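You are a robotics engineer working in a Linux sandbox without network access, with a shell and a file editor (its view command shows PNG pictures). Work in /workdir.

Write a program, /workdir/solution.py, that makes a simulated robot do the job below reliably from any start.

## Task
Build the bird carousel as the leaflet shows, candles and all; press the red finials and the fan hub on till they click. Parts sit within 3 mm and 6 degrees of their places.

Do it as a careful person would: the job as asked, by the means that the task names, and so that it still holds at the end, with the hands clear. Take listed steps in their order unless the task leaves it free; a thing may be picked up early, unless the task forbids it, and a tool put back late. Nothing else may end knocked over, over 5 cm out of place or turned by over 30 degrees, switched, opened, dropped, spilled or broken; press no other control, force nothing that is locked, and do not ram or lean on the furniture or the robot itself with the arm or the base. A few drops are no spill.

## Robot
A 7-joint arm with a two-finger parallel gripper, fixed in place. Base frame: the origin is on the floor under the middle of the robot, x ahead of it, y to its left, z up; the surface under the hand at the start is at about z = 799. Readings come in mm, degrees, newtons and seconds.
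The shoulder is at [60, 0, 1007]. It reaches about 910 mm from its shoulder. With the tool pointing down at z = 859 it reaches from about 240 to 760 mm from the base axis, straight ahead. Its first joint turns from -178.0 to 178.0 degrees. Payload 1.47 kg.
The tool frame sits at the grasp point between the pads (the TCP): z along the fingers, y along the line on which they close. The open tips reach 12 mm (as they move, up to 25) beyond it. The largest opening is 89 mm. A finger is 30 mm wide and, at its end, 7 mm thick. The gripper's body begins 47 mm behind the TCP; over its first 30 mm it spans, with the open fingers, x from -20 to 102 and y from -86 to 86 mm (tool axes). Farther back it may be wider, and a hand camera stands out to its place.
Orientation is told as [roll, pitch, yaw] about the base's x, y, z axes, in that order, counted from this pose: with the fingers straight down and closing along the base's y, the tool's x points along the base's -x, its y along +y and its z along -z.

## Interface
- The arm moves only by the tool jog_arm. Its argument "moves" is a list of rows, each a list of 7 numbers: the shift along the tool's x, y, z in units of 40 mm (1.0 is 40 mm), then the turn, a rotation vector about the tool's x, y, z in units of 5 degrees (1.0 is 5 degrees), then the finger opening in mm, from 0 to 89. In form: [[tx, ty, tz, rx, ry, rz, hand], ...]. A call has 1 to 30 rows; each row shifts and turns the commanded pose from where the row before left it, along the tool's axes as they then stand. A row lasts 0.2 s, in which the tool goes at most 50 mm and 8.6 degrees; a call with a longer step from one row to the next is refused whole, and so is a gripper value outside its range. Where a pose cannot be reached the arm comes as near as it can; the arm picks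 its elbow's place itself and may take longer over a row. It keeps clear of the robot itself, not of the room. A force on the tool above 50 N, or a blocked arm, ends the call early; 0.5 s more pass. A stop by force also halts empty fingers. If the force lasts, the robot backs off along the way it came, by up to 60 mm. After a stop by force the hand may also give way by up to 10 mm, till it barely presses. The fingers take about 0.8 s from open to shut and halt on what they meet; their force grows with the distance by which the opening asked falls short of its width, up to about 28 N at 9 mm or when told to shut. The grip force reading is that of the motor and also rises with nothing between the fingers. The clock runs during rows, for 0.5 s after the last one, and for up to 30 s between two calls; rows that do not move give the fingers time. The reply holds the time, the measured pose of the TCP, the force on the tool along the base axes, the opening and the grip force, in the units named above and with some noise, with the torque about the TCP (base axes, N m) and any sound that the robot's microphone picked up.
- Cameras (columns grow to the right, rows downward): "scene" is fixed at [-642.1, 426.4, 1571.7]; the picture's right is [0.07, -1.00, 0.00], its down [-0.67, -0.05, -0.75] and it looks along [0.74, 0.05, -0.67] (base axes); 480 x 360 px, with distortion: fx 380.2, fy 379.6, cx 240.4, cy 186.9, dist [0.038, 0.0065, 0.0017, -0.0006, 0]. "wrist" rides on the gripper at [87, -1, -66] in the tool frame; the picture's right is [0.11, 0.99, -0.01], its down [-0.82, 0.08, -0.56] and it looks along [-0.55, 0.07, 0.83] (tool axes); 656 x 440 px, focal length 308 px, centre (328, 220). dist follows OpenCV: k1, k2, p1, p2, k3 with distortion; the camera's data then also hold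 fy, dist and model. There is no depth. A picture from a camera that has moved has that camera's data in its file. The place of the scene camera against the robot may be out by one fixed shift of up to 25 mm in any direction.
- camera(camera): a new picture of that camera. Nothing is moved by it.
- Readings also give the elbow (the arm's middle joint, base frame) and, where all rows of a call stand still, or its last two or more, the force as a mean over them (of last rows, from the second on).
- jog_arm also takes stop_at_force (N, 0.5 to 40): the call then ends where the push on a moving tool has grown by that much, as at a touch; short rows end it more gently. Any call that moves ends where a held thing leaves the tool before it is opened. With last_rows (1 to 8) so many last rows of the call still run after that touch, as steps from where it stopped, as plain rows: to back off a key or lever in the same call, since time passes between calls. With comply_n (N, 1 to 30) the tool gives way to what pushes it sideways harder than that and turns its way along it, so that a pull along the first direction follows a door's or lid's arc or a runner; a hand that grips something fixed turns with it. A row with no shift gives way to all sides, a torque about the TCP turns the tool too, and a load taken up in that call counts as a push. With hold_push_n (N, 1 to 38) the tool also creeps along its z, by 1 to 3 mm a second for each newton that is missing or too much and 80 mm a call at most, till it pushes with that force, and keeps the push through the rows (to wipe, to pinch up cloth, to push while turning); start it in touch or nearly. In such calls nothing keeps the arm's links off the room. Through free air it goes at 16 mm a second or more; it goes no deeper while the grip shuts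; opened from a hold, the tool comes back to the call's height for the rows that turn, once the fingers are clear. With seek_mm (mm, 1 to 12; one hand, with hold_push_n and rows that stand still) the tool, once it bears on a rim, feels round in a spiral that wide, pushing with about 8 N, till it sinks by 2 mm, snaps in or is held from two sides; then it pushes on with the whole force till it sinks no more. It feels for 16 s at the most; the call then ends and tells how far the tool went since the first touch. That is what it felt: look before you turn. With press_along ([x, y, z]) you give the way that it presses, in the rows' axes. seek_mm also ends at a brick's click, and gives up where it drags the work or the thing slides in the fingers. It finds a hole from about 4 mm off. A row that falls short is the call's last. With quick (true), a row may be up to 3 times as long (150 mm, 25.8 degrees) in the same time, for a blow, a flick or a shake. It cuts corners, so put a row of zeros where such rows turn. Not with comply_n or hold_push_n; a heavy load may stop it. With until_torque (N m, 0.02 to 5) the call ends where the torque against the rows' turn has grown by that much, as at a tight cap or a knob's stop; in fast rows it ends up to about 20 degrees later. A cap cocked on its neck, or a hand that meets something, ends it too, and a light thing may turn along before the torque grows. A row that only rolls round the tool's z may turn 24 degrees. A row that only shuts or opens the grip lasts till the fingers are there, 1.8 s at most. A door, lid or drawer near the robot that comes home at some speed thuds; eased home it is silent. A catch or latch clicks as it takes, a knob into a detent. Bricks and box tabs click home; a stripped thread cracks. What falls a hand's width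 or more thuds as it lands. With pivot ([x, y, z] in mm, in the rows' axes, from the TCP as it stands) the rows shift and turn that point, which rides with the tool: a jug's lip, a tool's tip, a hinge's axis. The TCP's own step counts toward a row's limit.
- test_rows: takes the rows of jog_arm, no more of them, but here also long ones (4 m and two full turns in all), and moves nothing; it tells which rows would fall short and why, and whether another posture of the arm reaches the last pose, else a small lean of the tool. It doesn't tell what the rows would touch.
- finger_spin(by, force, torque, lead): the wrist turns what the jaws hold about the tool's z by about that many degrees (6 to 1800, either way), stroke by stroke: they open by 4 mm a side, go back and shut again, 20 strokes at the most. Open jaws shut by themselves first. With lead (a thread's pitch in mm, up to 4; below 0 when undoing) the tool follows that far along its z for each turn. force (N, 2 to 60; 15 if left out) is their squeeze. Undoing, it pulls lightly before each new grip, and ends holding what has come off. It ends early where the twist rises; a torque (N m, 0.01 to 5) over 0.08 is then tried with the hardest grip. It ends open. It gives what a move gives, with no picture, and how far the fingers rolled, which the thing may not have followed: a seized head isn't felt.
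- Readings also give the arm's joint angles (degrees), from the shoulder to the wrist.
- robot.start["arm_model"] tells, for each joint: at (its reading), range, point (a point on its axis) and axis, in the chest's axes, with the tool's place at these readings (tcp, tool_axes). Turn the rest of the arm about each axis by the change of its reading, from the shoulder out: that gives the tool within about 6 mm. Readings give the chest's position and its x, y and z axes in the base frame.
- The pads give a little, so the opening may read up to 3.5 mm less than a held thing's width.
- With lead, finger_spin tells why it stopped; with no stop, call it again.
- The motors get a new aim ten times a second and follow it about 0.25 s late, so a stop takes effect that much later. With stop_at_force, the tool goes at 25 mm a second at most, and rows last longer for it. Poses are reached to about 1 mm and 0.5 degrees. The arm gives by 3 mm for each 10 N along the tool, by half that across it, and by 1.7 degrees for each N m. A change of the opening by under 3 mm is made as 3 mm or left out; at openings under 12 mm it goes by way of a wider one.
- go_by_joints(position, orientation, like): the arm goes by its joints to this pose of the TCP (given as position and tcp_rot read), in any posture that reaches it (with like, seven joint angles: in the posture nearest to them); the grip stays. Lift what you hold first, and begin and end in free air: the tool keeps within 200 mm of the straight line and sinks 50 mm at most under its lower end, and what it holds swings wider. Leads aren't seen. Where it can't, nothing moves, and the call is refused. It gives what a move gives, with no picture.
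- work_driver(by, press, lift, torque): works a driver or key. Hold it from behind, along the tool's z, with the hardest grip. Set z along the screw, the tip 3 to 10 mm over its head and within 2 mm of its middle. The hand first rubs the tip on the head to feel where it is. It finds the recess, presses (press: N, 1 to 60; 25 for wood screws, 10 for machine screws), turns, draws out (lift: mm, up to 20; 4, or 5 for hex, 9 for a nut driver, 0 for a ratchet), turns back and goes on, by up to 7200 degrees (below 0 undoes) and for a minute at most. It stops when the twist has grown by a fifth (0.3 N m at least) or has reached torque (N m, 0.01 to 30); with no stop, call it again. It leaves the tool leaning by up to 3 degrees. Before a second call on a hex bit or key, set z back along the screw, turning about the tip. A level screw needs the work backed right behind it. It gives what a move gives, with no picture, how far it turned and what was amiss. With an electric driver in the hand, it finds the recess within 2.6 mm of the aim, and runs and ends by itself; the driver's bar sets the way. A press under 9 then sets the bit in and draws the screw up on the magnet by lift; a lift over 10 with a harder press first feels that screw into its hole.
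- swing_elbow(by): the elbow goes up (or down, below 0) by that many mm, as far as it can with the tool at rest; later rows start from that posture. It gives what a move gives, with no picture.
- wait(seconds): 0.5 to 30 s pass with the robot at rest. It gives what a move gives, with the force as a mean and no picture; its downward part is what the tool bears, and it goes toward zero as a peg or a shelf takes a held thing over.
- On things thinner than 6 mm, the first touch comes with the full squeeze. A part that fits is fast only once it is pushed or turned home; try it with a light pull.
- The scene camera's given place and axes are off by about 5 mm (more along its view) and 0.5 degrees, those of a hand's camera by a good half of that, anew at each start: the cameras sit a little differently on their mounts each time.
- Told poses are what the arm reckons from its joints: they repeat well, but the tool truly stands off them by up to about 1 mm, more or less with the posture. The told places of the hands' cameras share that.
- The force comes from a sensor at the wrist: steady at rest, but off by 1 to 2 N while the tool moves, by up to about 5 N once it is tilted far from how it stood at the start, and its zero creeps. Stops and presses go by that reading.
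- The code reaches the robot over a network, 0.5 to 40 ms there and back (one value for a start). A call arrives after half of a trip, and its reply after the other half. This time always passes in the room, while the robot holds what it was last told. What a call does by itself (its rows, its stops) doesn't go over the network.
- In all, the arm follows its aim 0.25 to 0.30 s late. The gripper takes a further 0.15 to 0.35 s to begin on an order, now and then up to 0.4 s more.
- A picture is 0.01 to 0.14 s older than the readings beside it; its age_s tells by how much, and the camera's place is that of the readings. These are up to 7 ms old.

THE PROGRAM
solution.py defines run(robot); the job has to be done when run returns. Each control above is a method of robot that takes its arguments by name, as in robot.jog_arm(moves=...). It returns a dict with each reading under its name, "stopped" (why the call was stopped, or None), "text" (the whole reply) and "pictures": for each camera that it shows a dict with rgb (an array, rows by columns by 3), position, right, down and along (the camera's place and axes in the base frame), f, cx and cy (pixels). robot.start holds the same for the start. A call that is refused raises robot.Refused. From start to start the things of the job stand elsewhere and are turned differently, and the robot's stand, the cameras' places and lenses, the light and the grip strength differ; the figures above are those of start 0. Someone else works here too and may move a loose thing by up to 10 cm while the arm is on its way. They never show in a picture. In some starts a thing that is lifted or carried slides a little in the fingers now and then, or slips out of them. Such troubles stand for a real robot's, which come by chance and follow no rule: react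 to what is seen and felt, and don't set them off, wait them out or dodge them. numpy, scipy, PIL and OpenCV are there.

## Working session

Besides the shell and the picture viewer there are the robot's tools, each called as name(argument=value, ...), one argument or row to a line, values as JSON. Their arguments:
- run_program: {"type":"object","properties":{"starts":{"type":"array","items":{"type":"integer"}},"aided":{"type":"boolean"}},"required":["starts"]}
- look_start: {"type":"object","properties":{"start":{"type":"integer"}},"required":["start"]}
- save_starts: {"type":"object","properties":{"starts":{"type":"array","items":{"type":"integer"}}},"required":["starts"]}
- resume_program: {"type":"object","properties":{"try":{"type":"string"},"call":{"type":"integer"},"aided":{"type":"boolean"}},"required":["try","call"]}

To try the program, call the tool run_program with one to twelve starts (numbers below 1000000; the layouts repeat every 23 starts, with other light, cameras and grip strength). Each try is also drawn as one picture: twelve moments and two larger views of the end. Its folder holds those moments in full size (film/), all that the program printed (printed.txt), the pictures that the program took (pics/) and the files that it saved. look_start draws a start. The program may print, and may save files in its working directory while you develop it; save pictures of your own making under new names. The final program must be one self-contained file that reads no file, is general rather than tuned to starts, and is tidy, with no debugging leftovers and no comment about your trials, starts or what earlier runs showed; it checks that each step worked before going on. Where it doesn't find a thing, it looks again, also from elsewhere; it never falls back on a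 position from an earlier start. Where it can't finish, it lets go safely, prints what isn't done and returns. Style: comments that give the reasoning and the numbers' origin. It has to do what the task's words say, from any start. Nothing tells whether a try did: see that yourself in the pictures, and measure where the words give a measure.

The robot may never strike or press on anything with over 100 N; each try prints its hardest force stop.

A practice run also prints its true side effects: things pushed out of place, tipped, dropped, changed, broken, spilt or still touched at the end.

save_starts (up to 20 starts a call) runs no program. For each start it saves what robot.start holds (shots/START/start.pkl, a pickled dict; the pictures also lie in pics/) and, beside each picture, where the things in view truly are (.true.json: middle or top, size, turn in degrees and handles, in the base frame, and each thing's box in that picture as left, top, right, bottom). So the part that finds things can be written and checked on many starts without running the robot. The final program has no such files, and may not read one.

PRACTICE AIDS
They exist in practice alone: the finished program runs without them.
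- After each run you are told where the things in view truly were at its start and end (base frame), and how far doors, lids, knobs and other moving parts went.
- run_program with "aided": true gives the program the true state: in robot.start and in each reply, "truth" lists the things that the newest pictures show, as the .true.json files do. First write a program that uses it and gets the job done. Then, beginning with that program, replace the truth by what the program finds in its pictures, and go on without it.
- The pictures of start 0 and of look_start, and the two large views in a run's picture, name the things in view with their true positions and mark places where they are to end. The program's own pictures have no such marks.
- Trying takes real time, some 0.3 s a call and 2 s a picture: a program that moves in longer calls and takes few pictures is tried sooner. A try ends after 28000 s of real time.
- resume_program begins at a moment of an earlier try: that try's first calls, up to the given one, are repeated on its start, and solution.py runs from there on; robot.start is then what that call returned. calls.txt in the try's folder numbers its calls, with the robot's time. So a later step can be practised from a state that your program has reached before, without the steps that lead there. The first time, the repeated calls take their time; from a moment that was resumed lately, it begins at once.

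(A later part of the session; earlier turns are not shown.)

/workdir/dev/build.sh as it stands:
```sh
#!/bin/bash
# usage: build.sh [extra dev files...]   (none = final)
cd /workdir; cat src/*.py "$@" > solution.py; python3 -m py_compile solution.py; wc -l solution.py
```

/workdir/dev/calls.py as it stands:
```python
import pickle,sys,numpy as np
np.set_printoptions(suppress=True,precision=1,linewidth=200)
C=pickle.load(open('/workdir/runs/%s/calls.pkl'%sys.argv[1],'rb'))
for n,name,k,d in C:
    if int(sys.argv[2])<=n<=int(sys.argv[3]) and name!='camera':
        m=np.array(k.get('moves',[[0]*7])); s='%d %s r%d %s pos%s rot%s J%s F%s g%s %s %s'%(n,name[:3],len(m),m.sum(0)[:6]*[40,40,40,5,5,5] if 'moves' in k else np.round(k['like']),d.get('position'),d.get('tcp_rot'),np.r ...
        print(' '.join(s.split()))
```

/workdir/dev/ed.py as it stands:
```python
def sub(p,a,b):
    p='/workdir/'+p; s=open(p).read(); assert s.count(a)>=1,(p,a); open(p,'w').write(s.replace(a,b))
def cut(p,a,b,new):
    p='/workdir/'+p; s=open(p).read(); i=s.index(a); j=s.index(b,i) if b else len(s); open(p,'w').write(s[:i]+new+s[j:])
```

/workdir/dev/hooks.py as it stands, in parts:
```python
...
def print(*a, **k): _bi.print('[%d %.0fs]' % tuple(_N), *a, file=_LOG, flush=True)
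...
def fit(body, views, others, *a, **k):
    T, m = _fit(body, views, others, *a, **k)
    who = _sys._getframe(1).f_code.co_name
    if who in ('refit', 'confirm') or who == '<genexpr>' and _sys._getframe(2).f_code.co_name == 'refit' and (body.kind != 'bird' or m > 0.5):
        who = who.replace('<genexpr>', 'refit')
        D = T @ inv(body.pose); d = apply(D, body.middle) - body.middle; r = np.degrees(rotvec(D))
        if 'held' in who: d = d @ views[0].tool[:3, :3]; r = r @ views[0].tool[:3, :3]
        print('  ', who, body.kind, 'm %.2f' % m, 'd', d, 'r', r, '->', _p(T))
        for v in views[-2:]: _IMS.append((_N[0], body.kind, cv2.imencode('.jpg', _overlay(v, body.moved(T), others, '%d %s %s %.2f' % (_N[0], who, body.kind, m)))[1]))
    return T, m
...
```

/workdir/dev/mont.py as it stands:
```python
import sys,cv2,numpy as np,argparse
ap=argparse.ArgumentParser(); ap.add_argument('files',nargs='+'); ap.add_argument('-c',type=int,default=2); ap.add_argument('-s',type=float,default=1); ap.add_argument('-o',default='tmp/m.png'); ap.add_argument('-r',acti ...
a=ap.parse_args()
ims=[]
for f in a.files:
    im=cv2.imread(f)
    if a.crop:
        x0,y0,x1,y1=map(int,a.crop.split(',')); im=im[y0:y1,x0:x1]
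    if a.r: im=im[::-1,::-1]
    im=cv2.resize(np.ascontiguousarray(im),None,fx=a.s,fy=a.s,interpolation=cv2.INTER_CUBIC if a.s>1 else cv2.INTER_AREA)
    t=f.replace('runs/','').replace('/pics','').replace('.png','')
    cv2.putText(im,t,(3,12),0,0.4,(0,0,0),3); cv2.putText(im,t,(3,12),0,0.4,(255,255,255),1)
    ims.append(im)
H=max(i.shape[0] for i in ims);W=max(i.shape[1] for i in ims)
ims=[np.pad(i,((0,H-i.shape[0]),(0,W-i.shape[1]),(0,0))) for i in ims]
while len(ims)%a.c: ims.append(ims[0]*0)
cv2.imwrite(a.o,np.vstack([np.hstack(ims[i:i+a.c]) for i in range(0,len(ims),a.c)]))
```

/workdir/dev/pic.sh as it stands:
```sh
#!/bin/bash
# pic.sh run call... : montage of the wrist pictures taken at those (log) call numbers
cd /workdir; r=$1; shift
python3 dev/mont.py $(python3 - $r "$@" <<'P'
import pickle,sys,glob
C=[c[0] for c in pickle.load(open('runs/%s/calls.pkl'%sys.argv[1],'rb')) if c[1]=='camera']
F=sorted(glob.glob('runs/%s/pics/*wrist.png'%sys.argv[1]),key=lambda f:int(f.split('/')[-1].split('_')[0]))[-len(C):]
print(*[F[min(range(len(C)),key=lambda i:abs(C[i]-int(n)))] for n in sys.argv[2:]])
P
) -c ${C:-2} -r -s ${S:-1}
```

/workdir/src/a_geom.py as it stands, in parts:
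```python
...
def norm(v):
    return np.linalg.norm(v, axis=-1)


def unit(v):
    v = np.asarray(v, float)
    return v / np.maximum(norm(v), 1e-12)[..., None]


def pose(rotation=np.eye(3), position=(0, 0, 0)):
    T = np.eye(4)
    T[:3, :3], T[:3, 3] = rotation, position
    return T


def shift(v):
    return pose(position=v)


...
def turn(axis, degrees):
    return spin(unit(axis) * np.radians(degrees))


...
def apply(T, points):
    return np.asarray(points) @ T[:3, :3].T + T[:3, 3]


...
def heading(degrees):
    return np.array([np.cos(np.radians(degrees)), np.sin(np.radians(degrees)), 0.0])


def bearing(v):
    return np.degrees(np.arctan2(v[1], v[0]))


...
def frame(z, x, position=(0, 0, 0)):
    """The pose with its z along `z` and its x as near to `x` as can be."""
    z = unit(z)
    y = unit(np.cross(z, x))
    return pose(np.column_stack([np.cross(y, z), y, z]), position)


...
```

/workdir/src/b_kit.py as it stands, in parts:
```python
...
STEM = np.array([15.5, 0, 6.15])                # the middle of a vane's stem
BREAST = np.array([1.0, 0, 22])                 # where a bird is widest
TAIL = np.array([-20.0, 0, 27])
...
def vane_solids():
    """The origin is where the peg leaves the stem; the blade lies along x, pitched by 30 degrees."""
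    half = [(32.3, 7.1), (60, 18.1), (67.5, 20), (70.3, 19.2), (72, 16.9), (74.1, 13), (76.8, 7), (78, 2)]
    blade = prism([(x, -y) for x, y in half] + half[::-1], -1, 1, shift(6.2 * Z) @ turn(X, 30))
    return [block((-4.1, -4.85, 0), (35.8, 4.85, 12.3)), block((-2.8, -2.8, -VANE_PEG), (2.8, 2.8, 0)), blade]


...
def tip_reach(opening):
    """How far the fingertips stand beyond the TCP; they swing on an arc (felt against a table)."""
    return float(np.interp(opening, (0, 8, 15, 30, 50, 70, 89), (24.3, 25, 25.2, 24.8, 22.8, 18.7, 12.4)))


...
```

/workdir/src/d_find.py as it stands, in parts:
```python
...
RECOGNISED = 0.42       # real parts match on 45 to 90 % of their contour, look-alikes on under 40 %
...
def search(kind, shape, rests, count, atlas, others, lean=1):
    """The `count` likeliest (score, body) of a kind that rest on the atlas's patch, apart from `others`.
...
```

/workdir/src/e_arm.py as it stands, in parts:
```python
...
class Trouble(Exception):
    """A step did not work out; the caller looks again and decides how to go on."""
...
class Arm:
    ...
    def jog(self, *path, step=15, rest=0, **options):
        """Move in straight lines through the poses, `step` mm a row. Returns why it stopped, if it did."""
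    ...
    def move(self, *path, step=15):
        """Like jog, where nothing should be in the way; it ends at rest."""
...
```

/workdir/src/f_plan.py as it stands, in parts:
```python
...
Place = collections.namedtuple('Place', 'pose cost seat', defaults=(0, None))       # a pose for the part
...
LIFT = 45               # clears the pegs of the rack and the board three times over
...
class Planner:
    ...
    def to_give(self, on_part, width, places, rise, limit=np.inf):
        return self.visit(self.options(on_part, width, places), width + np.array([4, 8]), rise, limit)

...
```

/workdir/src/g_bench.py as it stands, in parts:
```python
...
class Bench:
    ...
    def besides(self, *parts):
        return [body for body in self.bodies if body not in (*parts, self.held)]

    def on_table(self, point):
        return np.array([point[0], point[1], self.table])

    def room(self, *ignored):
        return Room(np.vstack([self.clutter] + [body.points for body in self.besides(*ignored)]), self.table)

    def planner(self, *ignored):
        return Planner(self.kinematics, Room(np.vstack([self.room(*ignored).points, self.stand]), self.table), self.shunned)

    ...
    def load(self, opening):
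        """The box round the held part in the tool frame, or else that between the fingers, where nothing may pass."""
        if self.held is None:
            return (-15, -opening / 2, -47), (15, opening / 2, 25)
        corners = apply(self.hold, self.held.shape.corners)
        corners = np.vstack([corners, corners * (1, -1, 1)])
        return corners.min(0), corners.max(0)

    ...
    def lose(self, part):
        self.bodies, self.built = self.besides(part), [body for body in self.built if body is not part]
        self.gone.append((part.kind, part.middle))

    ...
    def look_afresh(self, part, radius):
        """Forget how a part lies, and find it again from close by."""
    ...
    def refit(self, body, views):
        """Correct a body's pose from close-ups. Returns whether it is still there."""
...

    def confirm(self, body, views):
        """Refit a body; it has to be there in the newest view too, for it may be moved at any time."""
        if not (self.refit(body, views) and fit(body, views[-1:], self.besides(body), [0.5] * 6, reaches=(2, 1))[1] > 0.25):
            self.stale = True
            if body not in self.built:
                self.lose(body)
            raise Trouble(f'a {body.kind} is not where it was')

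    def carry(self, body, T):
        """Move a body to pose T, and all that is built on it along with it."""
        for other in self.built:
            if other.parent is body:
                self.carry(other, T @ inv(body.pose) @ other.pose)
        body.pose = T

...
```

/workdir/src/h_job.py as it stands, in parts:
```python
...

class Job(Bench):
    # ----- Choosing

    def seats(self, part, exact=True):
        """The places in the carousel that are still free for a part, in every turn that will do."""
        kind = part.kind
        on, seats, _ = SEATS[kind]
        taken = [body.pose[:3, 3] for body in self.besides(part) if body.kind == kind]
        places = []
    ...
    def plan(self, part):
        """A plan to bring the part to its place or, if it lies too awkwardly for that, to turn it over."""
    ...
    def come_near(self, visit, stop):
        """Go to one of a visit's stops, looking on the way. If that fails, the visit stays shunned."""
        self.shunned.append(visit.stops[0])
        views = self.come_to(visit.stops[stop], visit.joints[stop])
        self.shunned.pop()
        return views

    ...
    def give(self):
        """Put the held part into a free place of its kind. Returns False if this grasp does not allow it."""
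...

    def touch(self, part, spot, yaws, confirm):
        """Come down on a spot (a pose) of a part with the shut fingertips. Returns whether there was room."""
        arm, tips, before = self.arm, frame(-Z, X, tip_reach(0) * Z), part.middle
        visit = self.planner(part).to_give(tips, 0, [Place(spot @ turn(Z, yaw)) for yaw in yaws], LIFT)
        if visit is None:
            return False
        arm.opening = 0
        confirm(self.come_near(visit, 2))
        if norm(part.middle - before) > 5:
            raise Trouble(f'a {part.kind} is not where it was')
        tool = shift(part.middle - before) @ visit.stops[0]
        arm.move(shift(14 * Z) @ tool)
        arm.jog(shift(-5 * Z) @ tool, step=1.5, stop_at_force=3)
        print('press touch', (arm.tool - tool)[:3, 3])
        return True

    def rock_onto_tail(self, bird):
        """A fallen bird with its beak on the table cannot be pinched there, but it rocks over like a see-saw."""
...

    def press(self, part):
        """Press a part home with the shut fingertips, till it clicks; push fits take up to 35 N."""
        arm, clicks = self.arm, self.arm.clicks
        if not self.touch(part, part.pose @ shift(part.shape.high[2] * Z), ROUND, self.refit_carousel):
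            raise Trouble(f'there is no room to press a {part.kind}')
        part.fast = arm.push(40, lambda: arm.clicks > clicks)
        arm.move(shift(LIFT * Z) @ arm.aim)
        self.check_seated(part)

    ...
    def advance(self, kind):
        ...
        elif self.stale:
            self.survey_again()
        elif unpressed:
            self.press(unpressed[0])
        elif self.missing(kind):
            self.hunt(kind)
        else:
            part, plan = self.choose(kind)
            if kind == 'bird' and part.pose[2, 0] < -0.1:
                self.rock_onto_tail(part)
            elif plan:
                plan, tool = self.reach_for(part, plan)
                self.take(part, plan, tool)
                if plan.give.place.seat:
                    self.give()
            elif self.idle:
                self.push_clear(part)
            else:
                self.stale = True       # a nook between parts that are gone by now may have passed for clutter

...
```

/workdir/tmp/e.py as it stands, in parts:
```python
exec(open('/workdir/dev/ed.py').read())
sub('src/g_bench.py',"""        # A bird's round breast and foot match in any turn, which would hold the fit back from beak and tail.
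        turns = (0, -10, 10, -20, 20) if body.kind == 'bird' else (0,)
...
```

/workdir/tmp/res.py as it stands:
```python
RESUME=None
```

```bash
cd /workdir && python3 dev/calls.py 036_start14 937 962 | cut -c1-190; grep -E "^\[9[3-6][0-9] " runs/036_start14/log.txt | grep -v "PLAN none" | sed 's/  */ /g' | cut -c1-200 | tail; python3 - <<'E'
import pickle
C=pickle.load(open('runs/036_start14/calls.pkl','rb'))
for n,name,k,d in C:
    if 930<=n<=965 and 'truth' in d:
        print(n,name[:3],[( [round(x) for x in t['centre']],round(t.get('yaw',0)),round(t.get('tilt',0))) for t in d['truth'] if 'vane' in t['name'] and t['centre'][0]>560 and abs(t['centre'][1])<80])
E
```

```text
937 jog r3 [-0. 0. 0. -0. 0. -0.] pos[620.2, -3.0, 834.7] rot[11.5, -8.1, 109.3] J[-2. 36. -0. 87. 4. 71. 67.] F[-0.4, -0.6, 1.4] g13.2
938 jog r7 [ -6.3 8.7 -43.7 -0. 0. -0. ] pos[620.3, -2.7, 879.7] rot[11.5, -8.1, 109.3] J[-1. 33. -0. 84. 4. 77. 67.] F[-0.4, -0.4, 0.7] g13.2
940 jog r5 [ -14.8 20.5 -101.5 -0.2 -0. 0.1] pos[619.6, -2.6, 984.4] rot[11.5, -8.1, 109.3] J[-1. 30. -1. 71. 4. 92. 68.] F[-0.3, -0.2, 1.0] g13.2
941 go_ r1 [ 8. 17. -0. 107. 23. 29. -8.] pos[692.9, 110.4, 954.0] rot[-17.3, 24.7, 174.3] J[ 7. 18. 1. 107. 23. 30. -8.] F[0.9, -2.8, -1.1] g13.2
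942 jog r1 [ 0. 0. 0. -0. 0. 0.] pos[693.0, 110.3, 953.9] rot[-17.3, 24.7, 174.3] J[ 7. 18. 1. 107. 23. 30. -8.] F[1.1, -2.5, -1.1] g13.2
[935 1499s] refit vane m 0.78 d [-0.44 0.32 -0.61] r [-0.05 -0.27 0.17] -> [628.4 -20.06 808.57] z[-0.92 -0.35 0.19] yaw 109.4
[935 1499s] confirm vane m 0.78 d [ 0.06 -0.11 0.04] r [-0.05 -0.03 0.01] -> [628.48 -20.17 808.64] z[-0.92 -0.35 0.19] yaw 109.4
[935 1499s] reach spare 0.23
[937 1504s] took vane gap 13.2 width 12.5 off [ 0.14 0.31 -0.24]
[939 1506s] held vane m 0.68 gap 13.2 foot [-0.07 -0.02 -0.24] r [ 0.38 0.1 -0.1 ] 
[939 1506s] SNAP
[943 1512s] REFUSED go_by_joints it found no way there; nothing moved
[946 1515s] REFUSED go_by_joints it found no way there; nothing moved
[953 1523s] TEXT jog_arm stopped in row 1: the held thing left the tool; the commanded pose is now the measured one
930 go_ [([614, 14, 815], 109, 79)]
931 jog [([614, 14, 815], 109, 79)]
932 jog [([614, 14, 815], 109, 79)]
933 cam [([614, 14, 815], 109, 79)]
934 jog [([614, 14, 815], 109, 79)]
935 cam [([614, 14, 815], 109, 79)]
936 jog [([614, 14, 815], 109, 79)]
937 jog [([614, 14, 815], 109, 79)]
938 jog [([614, 14, 860], 109, 79)]
939 cam [([614, 14, 860], 109, 79)]
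940 jog [([614, 14, 965], 109, 79)]
941 go_ []
942 jog []
944 go_ []
945 jog []
947 go_ [([657, 63, 945], -129, 63)]
948 jog [([657, 63, 945], -129, 63)]
949 go_ [([619, 20, 963], -114, 42)]
950 jog [([620, 20, 963], -114, 42)]
951 jog [([619, 20, 866], -114, 42)]
952 jog [([637, 15, 816], -123, 55)]
953 jog [([652, 6, 815], -130, 79)]
954 jog [([652, 6, 815], -130, 79)]
955 jog [([652, 6, 815], -130, 79)]
956 jog [([652, 6, 815], -130, 79)]
957 go_ [([652, 6, 815], -130, 79)]
958 jog [([652, 6, 815], -130, 79)]
959 go_ [([652, 6, 815], -130, 79)]
960 jog [([652, 6, 815], -130, 79)]
961 jog [([652, 6, 815], -130, 79)]
962 jog [([652, 6, 815], -130, 79)]
963 cam [([652, 6, 815], -130, 79)]
964 go_ [([652, 6, 815], -130, 79)]
965 jog [([652, 6, 815], -130, 79)]AttributeError: 'NoneType' object has no attribute 'rint'

The above exception was the direct cause of the following exception:

Traceback (most recent call last):
  File "/workdir/dev/calls.py", line 6, in <module>
    m=np.array(k.get('moves',[[0]*7])); s='%d %s r%d %s pos%s rot%s J%s F%s g%s %s %s'%(n,name[:3],len(m),m.sum(0)[:6]*[40,40,40,5,5,5] if 'moves' in k else np.round(k['like']),d.get('position'),d.get('tcp_rot'),np.round(d.get('joint angles')),d.get('ft_force'),d.get('finger_gap'),d.get('heard',''),str(d.get('stopped') or '')[:60])
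                                                                                                                                                                                                                    ~~~~~~~~^^^^^^^^^^^^^^^^^^^^^^^
TypeError: loop of ufunc does not support argument 0 of type NoneType which has no callable rint method
```

```bash
cd /workdir && python3 dev/calls.py 036_start14 949 956 | cut -c1-210; python3 dev/calls.py 036_start14 999 1005 2>&1| cut -c1-210|grep -v "^ \|^$" | head;  python3 - <<'E'
import pickle
C=pickle.load(open('runs/036_start14/calls.pkl','rb'))
for n,name,k,d in C:
    if n==952: print(d['text'])
E
```

```text
949 go_ r1 [ 18. 4. 0. 144. 43. -34. -83.] pos[608.2, 32.1, 984.3] rot[56.5, 26.6, -114.6] J[ 24. 4. -6. 144. 43. -33. -83.] F[1.1, -3.7, -1.3] g13.2
950 jog r1 [ 0. 0. 0. -0. 0. 0.] pos[608.4, 32.5, 984.4] rot[56.4, 26.7, -114.6] J[ 24. 4. -6. 144. 43. -33. -83.] F[1.2, -3.4, -1.4] g13.2
951 jog r8 [-43.9 -73. 47.8 -0.1 0.1 -0.1] pos[607.2, 32.9, 886.5] rot[56.8, 26.7, -114.1] J[ 13. 22. 2. 146. 26. -50. -66.] F[1.0, -3.5, -0.8] g13.2
952 jog r8 [-16.6 -27.6 18.2 -0. -0. -0. ] pos[607.9, 32.6, 849.2] rot[56.8, 26.7, -114.2] J[ 12. 30. 2. 144. 23. -55. -63.] F[1.2, -3.7, -0.9] g12.8
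953 jog r7 [-3.6 -6. 3.9 -0. -0. -0. ] pos[607.9, 32.7, 849.4] rot[56.8, 26.7, -114.2] J[ 12. 30. 2. 144. 23. -55. -63.] F[0.9, -3.6, -0.9] g0.0 stopped in row 1: the held thing left the tool; the commande
954 jog r3 [-0. 0. -0. -0. 0. 0.] pos[607.8, 32.7, 849.4] rot[56.8, 26.7, -114.2] J[ 12. 30. 2. 144. 23. -55. -63.] F[0.9, -3.8, -1.0] g20.8
955 jog r8 [ -0. 0. -65. -0. 0. 0.] pos[551.5, 40.3, 881.1] rot[56.8, 26.7, -114.1] J[ 15. 18. 3. 156. 28. -56. -63.] F[1.2, -3.6, -0.9] g20.8
956 jog r2 [ 10.1 17. -11.4 0. 0.1 -0. ] pos[550.4, 40.4, 903.7] rot[56.8, 26.7, -114.1] J[ 16. 13. 3. 156. 30. -52. -66.] F[1.1, -3.8, -1.1] g20.8
999 jog r5 [-26.4 -44. 29.3 -0. -0.1 0.1] pos[607.5, 29.9, 885.1] rot[56.4, 26.6, -114.6] J[ 14. 22. -0. 146. 25. -49. -65.] F[1.5, -3.0, -1.0] g13.2
1000 jog r8 [-16.5 -27.5 18.4 0. -0. -0. ] pos[607.3, 29.1, 848.4] rot[56.4, 26.6, -114.7] J[ 13. 30. -0. 144. 23. -54. -62.] F[1.2, -3.5, -0.9] g13.2
1001 jog r7 [-3.6 -6. 4. 0. -0. -0. ] pos[607.7, 30.4, 839.6] rot[56.4, 26.6, -114.7] J[ 13. 31. 0. 143. 22. -55. -61.] F[1.0, -3.5, -0.9] g13.2
1002 jog r3 [ 0. 0. 0. 0. -0. -0.] pos[607.4, 29.6, 839.9] rot[56.4, 26.6, -114.7] J[ 13. 31. -0. 143. 22. -55. -61.] F[1.0, -3.4, -0.9] g17.2
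1003 jog r8 [ -0. 0. -65. 0. -0. -0.] pos[551.4, 37.7, 872.3] rot[56.4, 26.6, -114.7] J[ 16. 20. 2. 155. 27. -57. -62.] F[1.3, -3.5, -1.4] g17.2
1004 jog r3 [ 14.5 23.8 -16.5 -0.2 -0.2 0.2] pos[551.7, 38.3, 904.4] rot[56.4, 26.6, -114.7] J[ 17. 12. 1. 156. 31. -51. -66.] F[1.2, -3.7, -1.1] g17.2
1005 go_ r1 [ 6. 10. 1. 139. 36. -10. -66.] pos[611.7, -1.7, 887.0] rot[26.9, 30.5, -136.9] J[ 6. 10. 0. 139. 31. -10. -62.] F[1.1, -3.0, -0.8] g17.2
time: 1523.0
position: [607.9, 32.6, 849.2]
tcp_rot: [56.8, 26.7, -114.2]
ft_force: [1.2, -3.7, -0.9]
torque: [0.24, -0.01, 0.45]
finger_gap: 12.8
finger_force: 0.0
joint angles: [11.9, 29.8, 1.5, 143.7, 23.0, -55.0, -62.7]
elbow: [246.9, 41.1, 1235.0]
joints allow a turn about the tool's z of: [340.0, -250.0]
chest position: [-0.0, -0.1, 1007.0]
chest axes: [[1.0, 0.0, 0.0], [0.0, 1.0, 0.0], [0.0, 0.0, 1.0]]
```

```bash
cd /workdir && python3 - <<'E'
import pickle,glob
C=pickle.load(open('runs/036_start14/calls.pkl','rb'))
last=None
for n,name,k,d in C:
    if 995<=n<=1165 and 'truth' in d:
        s=[( [round(x) for x in t['centre']],round(t.get('yaw',0)),round(t.get('tilt',0))) for t in d['truth'] if 'vane' in t['name'] and t['centre'][0]>560 and abs(t['centre'][1])<80 and t['centre'][2]<835]
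        if s and s!=last: print(n,name[:3],s,d.get('finger_gap'),d.get('tcp_rot'))
        last=s or last
E
```

```text
1000 jog [([619, 20, 830], -114, 42)] 13.2 [56.4, 26.6, -114.7]
1001 jog [([619, 21, 821], -114, 42)] 13.2 [56.4, 26.6, -114.7]
1002 jog [([631, 16, 815], -121, 79)] 17.2 [56.4, 26.6, -114.7]
1040 jog [([631, 16, 815], -121, 78)] 13.2 [-14.8, 37.1, 51.7]
1055 jog [([620, 19, 822], -68, 34)] 13.2 [-56.0, -1.7, 85.8]
1056 jog [([620, 20, 815], -68, 34)] 13.2 [-56.1, -1.7, 85.8]
1057 jog [([628, 25, 815], -72, 78)] 17.2 [-56.0, -1.7, 85.8]
1058 jog [([628, 25, 815], -72, 79)] 17.2 [-56.0, -1.7, 85.8]
1092 jog [([628, 25, 815], -72, 80)] 13.6 [12.6, -22.5, -76.0]
1101 jog [([620, 20, 832], -111, 42)] 13.6 [56.7, 25.8, -126.4]
1102 jog [([620, 21, 824], -111, 42)] 13.6 [56.7, 25.7, -126.4]
1103 jog [([641, 7, 816], -134, 83)] 17.6 [56.7, 25.7, -126.4]
1104 jog [([640, 8, 815], -135, 79)] 17.6 [56.7, 25.7, -126.4]
1142 jog [([641, 7, 815], -135, 81)] 13.6 [12.3, -22.7, -138.3]
1151 jog [([619, 20, 832], -67, 42)] 13.6 [56.1, 25.4, -82.3]
1152 jog [([618, 20, 824], -67, 42)] 13.6 [56.3, 25.3, -82.2]
1153 jog [([636, 25, 811], -90, 41)] 17.6 [56.3, 25.3, -82.2]
1154 jog [([636, 25, 810], -89, 37)] 17.6 [56.3, 25.3, -82.2]
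```

```bash
cd /workdir && cat > dev/asides.py <<'E'
import re,glob,sys
for f in sorted(glob.glob('/workdir/runs/*/log.txt')):
    if int(f.split('/')[-2][:3])<int(sys.argv[1]): continue
    t0=plan=took=None
    for l in open(f):
        m=re.search(r"search vane r(30|60).* t(\d+)'",l)
        if 'PLAN' in l and 'none' not in l: plan=l
        if 'took vane' in l: took=plan
        if m and m[1]=='30': t0=m[2]
        if m and m[1]=='60' and took:
            if 'ASIDE' in took: print(f.split('/')[-2],l.split()[0],t0,'->',m[2],' '.join(re.search(r'grasp(.*) open',took)[1].split()))
            took=None
E
python3 dev/asides.py 24
```

```text
024_start2 [737 129 -> 129 [ 0. 10.14 -27.26] z[ 0. -0.5 0.87] yaw -90.0 w 5.4 costs 0.2 2.0 29.8 lean 21 20
024_start2 [788 129 -> 169 [ 0. 15.4 -25.1] z[ 0. -0.71 0.71] yaw 90.0 w 5.4 costs 0.9 0.0 8.6 lean 6 61
024_start2 [845 169 -> 169 [ 0. 0. -28.48] z[0. 0. 1.] yaw -90.0 w 5.4 costs 0.0 0.0 7.3 lean 11 58
024_start2 [896 169 -> 169 [ 0. 0. -28.48] z[0. 0. 1.] yaw -90.0 w 5.4 costs 0.0 0.1 7.3 lean 11 58
024_start2 [947 169 -> 169 [ 0. 0. -28.48] z[0. 0. 1.] yaw -90.0 w 5.4 costs 0.0 0.1 7.3 lean 11 58
024_start2 [998 168 -> 169 [ 0. 0. -28.48] z[0. 0. 1.] yaw -90.0 w 5.4 costs 0.0 0.1 7.3 lean 12 58
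024_start2 [1049 169 -> 169 [ 0. 0. -28.48] z[0. 0. 1.] yaw -90.0 w 5.4 costs 0.0 0.1 7.3 lean 11 58
024_start2 [1100 168 -> 169 [ 0. 0. -28.48] z[0. 0. 1.] yaw -90.0 w 5.4 costs 0.0 0.1 7.3 lean 12 58
024_start2 [1151 168 -> 169 [ 0. 0. -28.48] z[0. 0. 1.] yaw -90.0 w 5.4 costs 0.0 0.1 7.3 lean 12 58
024_start2 [1202 169 -> 169 [ 0. 0. -28.48] z[0. 0. 1.] yaw -90.0 w 5.4 costs 0.0 0.1 7.3 lean 11 58
024_start2 [1253 169 -> 168 [ 0. 0. -28.48] z[0. 0. 1.] yaw -90.0 w 5.4 costs 0.0 0.1 7.3 lean 11 58
024_start2 [1304 169 -> 169 [ 0. 0. -28.48] z[0. 0. 1.] yaw -90.0 w 5.4 costs 0.0 0.0 7.3 lean 11 58
024_start2 [1355 168 -> 169 [ 0. 0. -28.48] z[0. 0. 1.] yaw -90.0 w 5.4 costs 0.0 0.1 7.3 lean 12 58
026_start2 [739 128 -> 130 [ 0. 10.14 -27.26] z[ 0. -0.5 0.87] yaw -90.0 w 5.4 costs 0.3 2.3 30.9 lean 22 28
026_start2 [785 129 -> 169 [ 0. 18.78 -18.7 ] z[ 0. -1. 0.] yaw 90.0 w 5.4 costs 1.2 2.2 13.8 lean 39 60
026_start2 [831 169 -> 79 [ 0. -4.86 -27.84] z[0. 0.26 0.97] yaw -90.0 w 5.4 costs 0.0 0.8 5.8 lean 26 59
031_start5 [693 169 -> 169 [ 0. 4.87 -29.03] z[ 0. -0.26 0.97] yaw -90.0 w 6.1 costs 0.0 0.0 32.2 lean 4 11
031_start5 [736 169 -> 169 [ 0. 4.87 -29.03] z[ 0. -0.26 0.97] yaw -90.0 w 6.1 costs 0.0 0.0 31.5 lean 4 11
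031_start5 [779 169 -> 169 [ 0. 4.87 -29.03] z[ 0. -0.26 0.97] yaw -90.0 w 6.1 costs 0.0 0.0 31.5 lean 4 11
031_start5 [822 169 -> 169 [ 0. 4.87 -29.03] z[ 0. -0.26 0.97] yaw -90.0 w 6.1 costs 0.0 0.5 31.5 lean 4 11
031_start5 [865 169 -> 169 [ 0. 4.87 -29.03] z[ 0. -0.26 0.97] yaw -90.0 w 6.1 costs 0.0 0.6 31.5 lean 4 11
031_start5 [908 169 -> 169 [ 0. 4.87 -29.03] z[ 0. -0.26 0.97] yaw -90.0 w 6.1 costs 0.0 0.5 31.5 lean 4 11
031_start5 [961 168 -> 178 [ 0. 4.87 -29.03] z[ 0. -0.26 0.97] yaw -90.0 w 6.1 costs 0.0 0.0 31.5 lean 3 11
031_start5 [1012 79 -> 79 [ 18.88 -22.03 6.67] z[0.71 0.71 0. ] yaw -45.0 w 13.3 costs 5.0 3.3 10.3 lean 54 58
031_start5 [1062 79 -> 78 [ 18.88 -22.03 6.67] z[0.71 0.71 0. ] yaw -45.0 w 13.3 costs 5.0 3.5 10.3 lean 54 58
031_start5 [1111 79 -> 37 [ 17.02 -23.8 6.67] z[0.71 0.71 0. ] yaw -45.0 w 13.3 costs 6.4 2.2 9.0 lean 54 58
031_start9 [595 10 -> 79 [ 0. -10.14 -27.46] z[0. 0.5 0.87] yaw 90.0 w 5.5 costs 0.3 1.6 6.3 lean 40 36
036_start14 [971 79 -> 79 [ 22.44 -22.13 6.27] z[0. 1. 0.] yaw 180.0 w 12.5 costs 0.8 2.9 10.3 lean 14 60
036_start14 [1019 79 -> 79 [ 26.52 -21.63 6.27] z[0. 1. 0.] yaw 180.0 w 12.5 costs 0.6 2.9 11.0 lean 14 60
036_start14 [1072 79 -> 79 [ 21.77 -25.17 6.27] z[0.5 0.87 0. ] yaw -30.0 w 12.5 costs 6.7 1.6 7.0 lean 39 56
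036_start14 [1120 79 -> 79 [ 27.45 -23.71 6.27] z[0.26 0.97 0. ] yaw 165.0 w 12.5 costs 2.0 3.6 11.9 lean 25 59
036_start14 [1170 79 -> 38 [ 27.45 -23.71 6.27] z[0.26 0.97 0. ] yaw 165.0 w 12.5 costs 2.0 2.6 11.9 lean 26 59
036_start16 [548 39 -> 38 [ 18.28 -17.89 20.45] z[-0.26 0.76 -0.59] yaw -168.1 w 16.5 costs 4.1 3.6 1.1 lean 30 32
036_start16 [1040 29 -> 38 [-12.85 0. 23.91] z[ 0.26 0. -0.97] yaw 180.0 w 10.2 costs 5.8 2.8 0.9 lean 26 15
```

```bash
cd /workdir && python3 dev/calls.py 036_start16 836 839 | cut -c1-250; python3 dev/calls.py 036_start16 874 874 | cut -c1-250;  python3 - <<'E'
import pickle,glob
C=pickle.load(open('runs/036_start16/calls.pkl','rb'))
last=None
for n,name,k,d in C:
    if 820<=n<=1050 and 'truth' in d:
        s=[(t['name'][-6:], [round(x) for x in t['centre']],round(t.get('yaw',0)),round(t.get('tilt',0))) for t in d['truth'] if ('vane' in t['name'] or 'board' in t['name']) and t['centre'][2]<835 and 'candle' not in t['name']]
        if len(s)>1 and s!=last: print(n,name[:3],s); last=s
    if n==838: print(d['stopped'])
E
dev/pic.sh 036_start16 836 872 907
```

```text
837 jog r12 [ 0. 0. 45. 0. 0. 0.] pos[130.7, 272.8, 836.2] rot[0.0, -0.1, -150.0] J[ 76. -24. -1. 164. -0. 40. 46.] F[-1.0, -0.9, -1.1] g0.0
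838 jog r16 [ 0. -45. 0. 0. 0. 0.] pos[122.5, 286.5, 836.9] rot[-0.1, -0.1, -150.0] J[ 77. -22. 1. 162. 0. 40. 47.] F[-1.0, -1.0, -1.1] g0.0 stopped in row 8: the force on the tool changed by as much a
839 jog r8 [ -0.1 2.9 -45. -0. 0. -0. ] pos[124.0, 283.5, 881.1] rot[-0.1, 0.0, -150.0] J[ 76. -29. 1. 159. 1. 50. 47.] F[-0.8, -0.8, -1.1] g0.0
874 jog r16 [ 0. -39. -22.5 -0. 0. -0. ] pos[109.5, 308.5, 837.9] rot[30.1, 0.0, -149.6] J[ 85. 3. 6. 136. -16. 68. 70.] F[-1.0, -1.1, -0.4] g0.0 stopped in row 10: the force on the tool changed by as much
stopped in row 8: the force on the tool changed by as much as was asked; the commanded pose now lies on the row's line, as far along as the tool got
```

View /workdir/tmp/m.png

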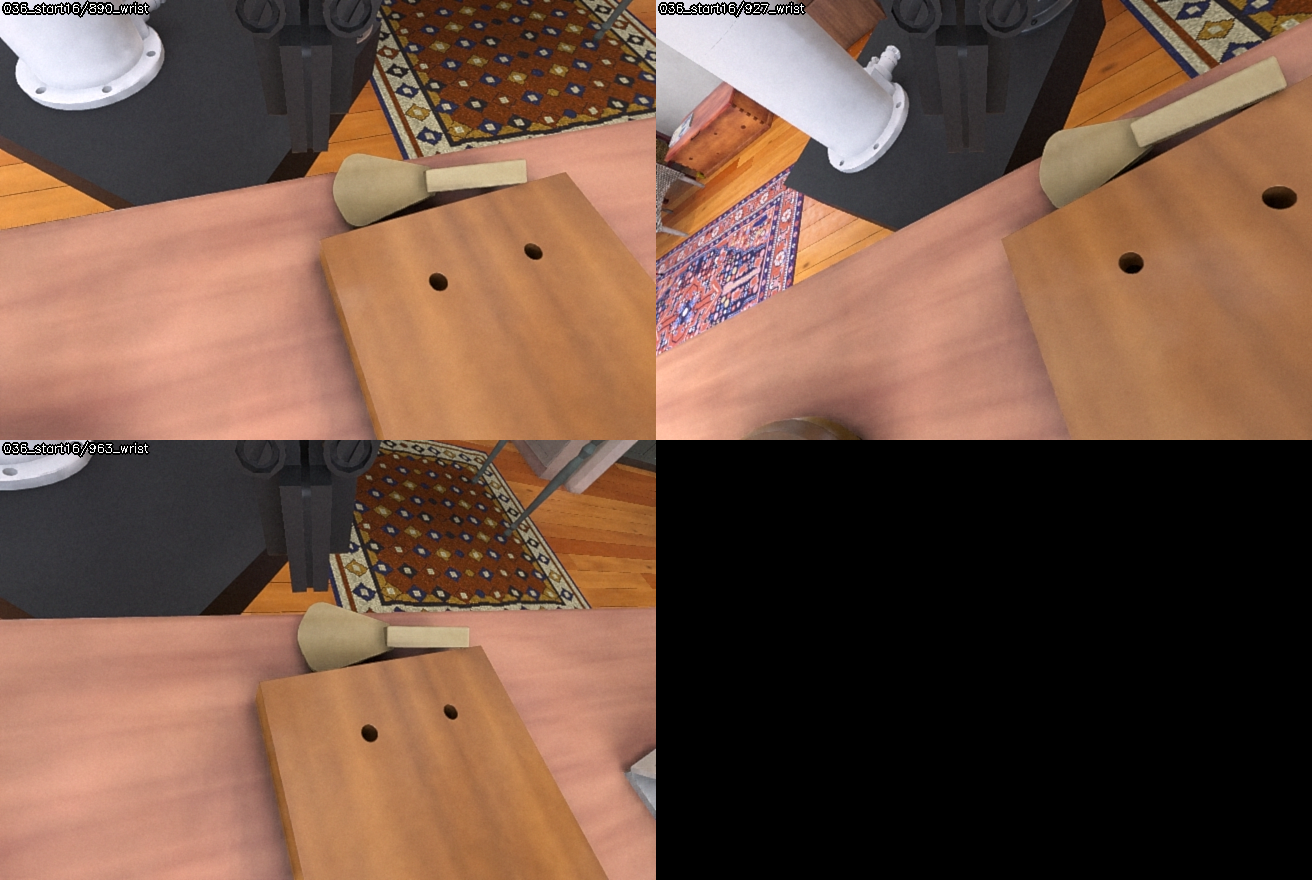

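```bash
cd /workdir && ls runs/036_start18 | grep -v "^snap"; ls runs/036_start18/film | head -20; python3 - <<'E'
import pickle
C=pickle.load(open('runs/036_start18/calls.pkl','rb'))
for t in [c for c in C if 'truth' in c[3]][-3][3]['truth']: print({k:v for k,v in t.items() if k not in ('box','size')})
E
```

```text
calls.pkl
calls.txt
film
film.png
held.pkl
ims.pkl
log.txt
overview57.pkl
pics
printed.txt
solution.py
00_0s.png
01_37s.png
02_60s.png
03_116s.png
04_196s.png
05_279s.png
06_391s.png
07_487s.png
08_671s.png
09_922s.png
10_1023s.png
11_1136s.png
{'name': 'carousel turntable', 'centre': [335.0, 387.0, 897.0], 'yaw': 113.0, 'tilt': 0, 'foot_top_z': [819.0, 974.0]}
{'name': 'little blue bird', 'centre': [362.0, 398.0, 864.0], 'yaw': 112.0, 'tilt': 0, 'foot_top_z': [844.0, 884.0]}
{'name': 'little blue bird', 'centre': [307.0, 375.0, 864.0], 'yaw': -63.0, 'tilt': 0, 'foot_top_z': [844.0, 884.0]}
{'name': 'turned pillar', 'centre': [359.0, 325.0, 884.0], 'yaw': -80.0, 'tilt': 0, 'foot_top_z': [819.0, 950.0]}
{'name': 'turned pillar', 'centre': [310.0, 448.0, 884.0], 'yaw': 133.0, 'tilt': 0, 'foot_top_z': [819.0, 950.0]}
{'name': 'bridge bar', 'centre': [335.0, 387.0, 935.0], 'yaw': -68.0, 'tilt': 0, 'foot_top_z': [929.0, 940.0]}
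{'name': 'fan vane', 'centre': [280.0, 394.0, 981.0], 'yaw': 173.0, 'tilt': 3, 'foot_top_z': [963.0, 999.0]}
{'name': 'fan vane', 'centre': [314.0, 437.0, 981.0], 'yaw': 113.0, 'tilt': 3, 'foot_top_z': [963.0, 999.0]}
{'name': 'fan vane', 'centre': [368.0, 430.0, 981.0], 'yaw': 53.0, 'tilt': 3, 'foot_top_z': [963.0, 999.0]}
{'name': 'fan vane', 'centre': [356.0, 336.0, 981.0], 'yaw': -67.0, 'tilt': 3, 'foot_top_z': [963.0, 999.0]}
{'name': 'fan vane', 'centre': [389.0, 380.0, 981.0], 'yaw': -7.0, 'tilt': 3, 'foot_top_z': [963.0, 999.0]}
{'name': 'fan vane', 'centre': [302.0, 343.0, 981.0], 'yaw': -127.0, 'tilt': 3, 'foot_top_z': [963.0, 999.0]}
{'name': 'little red candle', 'centre': [270.0, 408.0, 848.0], 'yaw': 110.0, 'tilt': 0, 'foot_top_z': [818.0, 878.0]}
{'name': 'little red candle', 'centre': [366.0, 447.0, 848.0], 'yaw': -130.0, 'tilt': 1, 'foot_top_z': [818.0, 878.0]}
{'name': 'little red candle', 'centre': [399.0, 366.0, 848.0], 'yaw': 34.0, 'tilt': 1, 'foot_top_z': [818.0, 878.0]}
{'name': 'little red candle', 'centre': [303.0, 327.0, 849.0], 'yaw': 56.0, 'tilt': 1, 'foot_top_z': [819.0, 879.0]}
```

```bash
cd /workdir && python3 - <<'E'
exec(open('dev/ed.py').read())
cut('src/g_bench.py','    def confirm(self, body, views):','    def carry(self, body, T):','''    def confirm(self, body, views):
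        """Refit a body; it has to be there in the newest view too, for it may be moved at any time."""
        def match(thing):
            return fit(thing, views[-1:], self.besides(thing), [0.5] * 6, reaches=(2, 1))[1]

        # What is built onto it may hide most of it, but then vouches for it.
        if not (self.refit(body, views) and match(body) > 0.25
                or any(match(rider) > RECOGNISED for rider in self.built if rider.parent is body)):
            self.stale = True
            if body not in self.built:
                self.lose(body)
            raise Trouble(f'a {body.kind} is not where it was')

''')
cut('src/h_job.py','    def touch(self, part, spot, yaws, confirm):','    def press(self, part):','''    def touch(self, part, spot, yaws, confirm, run_up=14 * Z):
        """Come down on a spot (a pose) with the shut fingertips, till they meet the part. Returns whether there was room."""
        arm, tips, before = self.arm, frame(-Z, X, tip_reach(0) * Z), part.middle
        visit = self.planner(part).to_give(tips, 0, [Place(spot @ turn(Z, yaw)) for yaw in yaws], LIFT)
        if visit is None:
            return False
        arm.opening = 0
        confirm(self.come_near(visit, 2))
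        if norm(part.middle - before) > 5:
            raise Trouble(f'a {part.kind} is not where it was')
        tool = shift(part.middle - before) @ visit.stops[0]
        arm.move(shift(run_up) @ tool)
        arm.jog(shift(-5 * unit(run_up)) @ tool, step=1.5, stop_at_force=3)
        print('press touch', (arm.tool - tool)[:3, 3])
        return True

    def rock(self, part):
        """Rock a part over into the next way of lying, by pressing on its high end. Returns whether there was room."""
        if part.kind == 'bird':
            high = apply(part.pose, TAIL * self.scale)
            spot, run_up = frame(Z, part.pose[:3, 2], self.on_table(high) + 11 * self.scale * Z), 14 * Z
        else:       # the fingertips follow the blade's upper edge round its lower one
            high, low = apply(part.pose, BLADE_EDGES * self.scale)
            across = unit(self.on_table(high) - self.on_table(low))
            spot = frame(Z, across, self.on_table(low) + norm(high - low) * across + 12 * Z)
            run_up = 1.3 * (high - spot[:3, 3])
        if not self.touch(part, spot, (0, 180), lambda views: self.confirm(part, views), run_up):
            return False
        self.arm.move(shift(15 * Z) @ self.arm.aim, step=2)
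        self.look_afresh(part, 30 if part.kind == 'bird' else 60)
        return True

''')
sub('src/h_job.py','''            if kind == 'bird' and part.pose[2, 0] < -0.1:
                self.rock_onto_tail(part)
            elif plan:
''','''            if rocks_over(part) and not (plan and plan.give.place.seat) and self.rock(part):
                return
            if plan:
''')
sub('src/h_job.py','''class Job(Bench):''','''def rocks_over(part):
    """Whether it is a bird lying on its beak or a vane on its blade's edge; rocked over, both are easier to pinch."""
    up = part.pose[2, :3]
    return part.kind == 'bird' and up[0] < -0.1 or part.kind == 'vane' and up[1] < -0.94


class Job(Bench):''')
sub('src/b_kit.py','''BREAST = ''','''BLADE = shift(6.2 * Z) @ turn(X, 30)            # a vane's blade is pitched
BLADE_EDGES = apply(BLADE, [(67.5, -20, 0), (67.5, 20, 0)])
BREAST = ''')
sub('src/b_kit.py',"-1, 1, shift(6.2 * Z) @ turn(X, 30))","-1, 1, BLADE)")
sub('src/b_kit.py',"the blade lies along x, pitched by 30 degrees.","the blade lies along x.")
E
sed -i "s/if who in ('refit', 'confirm')/if who in ('refit', 'match')/" dev/hooks.py
cat dev/mk1.sh dev/x_one.py; ls runs/036_start14 | grep snap | tr '\n' ' '; grep -n "def all_rests" -A14 src/d_find.py; grep -n "RESTS" src/d_find.py | head
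```

```text
#!/bin/bash
# mk1.sh try call steps -> dev build that does only so many advance() steps from a snapshot
cd /workdir; echo "RESUME=('/workdir/runs/$1',$2); STEPS=$3" > tmp/res.py
dev/build.sh dev/hooks.py tmp/res.py dev/x_one.py
def run(robot):
    r=_Robot(robot); b=_thaw(*RESUME,r)
    try:
        for _ in range(STEPS):
            try: b.advance([k for k in PARTS if b.to_do(k)][0]); b.idle+=1
            except Trouble: pass
    except Exception: print(_tb.format_exc()); _bi.print('CRASH')
    _pk.dump(r.calls,open('calls.pkl','wb')); _pk.dump(_IMS,open('ims.pkl','wb')); _pk.dump(_HELD,open('held.pkl','wb')); _snap(b)
snap1019.pkl snap1042.pkl snap1072.pkl snap1094.pkl snap1120.pkl snap1144.pkl snap1170.pkl snap1192.pkl snap121.pkl snap1213.pkl snap1242.pkl snap1263.pkl snap1290.pkl snap1354.pkl snap141.pkl snap168.pkl snap200.pkl snap245.pkl snap269.pkl snap297.pkl snap322.pkl snap362.pkl snap388.pkl snap413.pkl snap423.pkl snap431.pkl snap458.pkl snap467.pkl snap495.pkl snap522.pkl snap553.pkl snap575.pkl snap585.pkl snap607.pkl snap62.pkl snap635.pkl snap670.pkl snap716.pkl snap767.pkl snap796.pkl snap824.pkl snap853.pkl snap868.pkl snap889.pkl snap89.pkl snap917.pkl snap939.pkl snap971.pkl snap99.pkl snap993.pkl 71:def all_rests(kind):
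72-    """The usual rests, and the ways a dropped part may lie on the table, a board or the base."""
73-    fallen = [rest for rest in USUAL_RESTS[kind] + FALLEN_RESTS.get(kind, []) if rest[1] == 0]
74-    return USUAL_RESTS[kind] + FALLEN_RESTS.get(kind, []) + [(tilt, PLATE_TOP, period) for tilt, _, period in fallen]
75-
76-
77-def set_down(shape, T, place):
78-    """The pose T, moved so that the shape's middle is over `place` and its lowest point level with it."""
79-    T = pose(T[:3, :3], -T[:3, :3] @ shape.middle)
80-    return shift(place - Z * apply(T, shape.corners)[:, 2].min()) @ T
81-
82-
83-def colour_share(body, views, others):
84-    """How much of the body's visible surface has a colour that its kind may have."""
85-    points, normals = body.shape.skin(np.sqrt(body.shape.areas.sum() / 150))
59:USUAL_RESTS = {
65:FALLEN_RESTS = {
73:    fallen = [rest for rest in USUAL_RESTS[kind] + FALLEN_RESTS.get(kind, []) if rest[1] == 0]
74:    return USUAL_RESTS[kind] + FALLEN_RESTS.get(kind, []) + [(tilt, PLATE_TOP, period) for tilt, _, period in fallen]
```

```bash
cd /workdir && python3 - <<'E'
exec(open('dev/ed.py').read())
sub('src/h_job.py','''            across = unit(self.on_table(high) - self.on_table(low))
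            spot = frame(Z, across, self.on_table(low) + norm(high - low) * across + 12 * Z)''','''            across = heading(bearing(high - low))
            spot = frame(Z, across, low + norm(high - low) * across + 12 * Z)''')
E
dev/mk1.sh 036_start14 917 3
```

```text
2262 solution.py
```

resume_program(
  try="036_start14",
  call=917,
  aided=true,
)

```text
start 14: the program ran to its end; ended at 1524 s after 67 calls; force stops 0; side effects: none; picture: runs/037_start14/film.png
truly, at the start (base frame, mm): carousel turntable middle [673.0, -17.0, 881.0], turned -92.0 degrees; little blue bird middle [516.0, 154.0, 824.0], turned -93.0 degrees; little blue bird middle [559.0, 387.0, 824.0], turned 157.0 degrees; turned pillar middle [593.0, 245.0, 874.0], turned -21.0 degrees; turned pillar middle [632.0, 214.0, 874.0], turned 4.0 degrees; bridge bar middle [456.0, 119.0, 809.0], turned -54.0 degrees; fan vane middle [110.0, 554.0, 825.0], turned 127.0 degrees; fan vane middle [256.0, 343.0, 810.0], turned -63.0 degrees; fan vane middle [227.0, 643.0, 825.0], turned 127.0 degrees; fan vane middle [180.0, 461.0, 825.0], turned -53.0 degrees; fan vane middle [239.0, 506.0, 825.0], turned -53.0 degrees; fan vane middle [319.0, 546.0, 820.0], turned 91.0 degrees; little red candle middle [563.0, 206.0, 838.0], turned 73.0 degrees; little red candle middle [601.0, 176.0, 838.0], turned 124.0 degrees; little red candle middle [640.0, 145.0, 838.0], turned 168.0 degrees; little red candle middle [670.0, 184.0, 838.0], turned -48.0 degrees
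truly, at the end (base frame, mm): carousel turntable middle [422.0, 408.0, 900.0], turned 104.0 degrees; little blue bird middle [412.0, 420.0, 856.0], turned -33.0 degrees; little blue bird middle [450.0, 416.0, 868.0], turned 98.0 degrees; turned pillar middle [402.0, 471.0, 888.0], turned 139.0 degrees; turned pillar middle [440.0, 346.0, 888.0], turned -130.0 degrees; bridge bar middle [422.0, 408.0, 938.0], turned -73.0 degrees; fan vane middle [433.0, 355.0, 984.0], turned -78.0 degrees; fan vane middle [381.0, 372.0, 984.0], turned -138.0 degrees; fan vane middle [462.0, 445.0, 984.0], turned 42.0 degrees; fan vane middle [473.0, 392.0, 984.0], turned -18.0 degrees; fan vane middle [410.0, 461.0, 984.0], turned 102.0 degrees; fan vane middle [326.0, 348.0, 816.0], turned -45.0 degrees; little red candle middle [484.0, 382.0, 853.0], turned -148.0 degrees; little red candle middle [360.0, 435.0, 863.0], turned 73.0 degrees; little red candle middle [458.0, 465.0, 852.0], turned -52.0 degrees; little red candle middle [384.0, 352.0, 852.0], turned -106.0 degrees
CRASH
```

```bash
cd /workdir && grep -v "PLAN none" runs/037_start14/log.txt | sed 's/  */ /g' | cut -c1-200 | tail -50
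```

```text
[917 1448s] SNAP
[929 1443s] search vane r30 1.9s ['0.81 [621. 19. 810.] t38']
[929 1443s] PLAN 5.0s seat grasp [ 9.11 0. 31.8 ] z[ 0.5 0. -0.87] yaw 180.0 w 9.9 costs 2.4 2.2 4.6 lean 39 30 open 5 [-10. 21. 0. 119. 61. 41. -4.] [ 49. -1. 0. 122. -7. 29. -168.]
[935 1459s] refit vane m 0.68 d [-0.01 0.79 -0.36] r [-0.22 0.83 -0.46] -> [636.28 -13.91 815.65] z[-0.6 -0.07 0.8 ] yaw 111.9
[935 1459s] match vane m 0.58 d [0.03 0.14 0. ] r [ 0.06 0.07 -0.08] -> [636.27 -13.79 815.6 ] z[-0.6 -0.07 0.8 ] yaw 111.9
[935 1459s] reach spare 1.02
[937 1464s] took vane gap 10.4 width 9.9 off [ 1.01 -0.05 0.34]
[939 1466s] held vane m 0.65 gap 10.0 foot [-0.4 -0.28 -0.19] r [ 0.02 -0.31 -0.14] 
[948 1479s] held vane m 0.62 gap 10.0 foot [ 1.38 0.47 -1.08] r [-0.27 4.57 0.26] SLID
[948 1479s] refit base m 0.70 d [-0.3 0.31 0.1 ] r [ 0. -0. -0.02] -> [421.9 409.51 804.46] z[-0. -0. 1.] yaw 107.0
[948 1479s] refit hub m 0.82 d [-0.01 0.33 0.29] r [0.02 0.03 0.17] -> [421.7 409.07 965.49] z[-0. -0. 1.] yaw -17.8
[948 1479s] match hub m 0.88 d [ 0.02 0.09 -0.12] r [ 0. -0.11 -0.02] -> [421.74 409.16 965.37] z[-0. -0. 1.] yaw -17.8
[948 1479s] refit hub m 0.82 d [-0.03 -0.03 0.06] r [-0.01 0.02 -0.07] -> [421.66 409.04 965.55] z[ 0. -0. 1.] yaw -17.9
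[948 1479s] match hub m 0.88 d [ 0.04 0.11 -0.16] r [-0.01 -0.12 -0. ] -> [421.72 409.15 965.4 ] z[-0. -0. 1.] yaw -17.9
[952 1486s] lower vane 0 [0. 0.] before [ 0.05 -0.25 17.43] after [ 0.65 0.35 13.93] entry 13.6 True
[954 1487s] held vane m 0.64 gap 10.0 foot [-0.03 -0.05 0.03] r [ 0.07 0. -0.07] 
[954 1487s] refit hub m 0.82 d [ 0.17 0.04 -0.27] r [ 0.14 -0.12 -0.07] -> [421.86 409.1 965.28] z[-0. -0.01 1. ] yaw -17.9
[954 1487s] match hub m 0.80 d [ 0.11 0.02 -0.14] r [-0. -0.06 -0.03] -> [421.97 409.12 965.14] z[-0. -0.01 1. ] yaw -18.0
[958 1492s] lower vane 1 [0. 0.] before [ 0.46 -0.64 16.71] after [ 0.66 -0.14 14.31] entry 13.6 True
[962 1496s] lower vane 2 [1. 0.] before [ 1.23 -0.15 16.08] after [ 1.37 0.2 14.29] entry 13.6 True
[966 1501s] lower vane 3 [0.5 0.87] before [ 0.28 1.07 16.1 ] after [ 0.72 1.42 14.21] entry 13.6 True
[971 1506s] lower vane 4 [-0.5 0.87] before [-0.36 0.91 17.6 ] after [-0.16 1.41 14.4 ] entry 13.6 True
[974 1512s] lower vane 5 [-1. 0.] before [-0.94 -0.01 16.51] after [-1.04 -0.31 1.01] entry 13.6 True
[975 1513s] short 1.0134852429508783
[984 1524s] refit base m 0.75 d [ 0.31 -0.22 0.27] r [ 0.01 -0. 0.08] -> [422.22 409.29 804.72] z[-0. -0. 1.] yaw 107.1
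[984 1524s] refit hub m 0.79 d [-0.19 0.07 -0.1 ] r [-0.1 0.01 -0.92] -> [421.97 408.92 965.45] z[-0. -0. 1.] yaw -18.9
[984 1524s] refit vane m 0.69 d [-0.46 1.24 -1.64] r [-2.08 2. 1.05] -> [434.2 420.26 984.13] z[0.03 0.03 1. ] yaw 42.1
[984 1524s] seated vane [0.41 0.54 0.26] [-0.25 2.88 1.05]
[984 1524s] Traceback (most recent call last):
 File "solution.py", line 2259, in run
 try: b.advance([k for k in PARTS if b.to_do(k)][0]); b.idle+=1
 ~~~~~~~~~~~~~~~~~~~~~~~~~~~~~~~~^^^
IndexError: list index out of range

[984 1524s] SNAP
```

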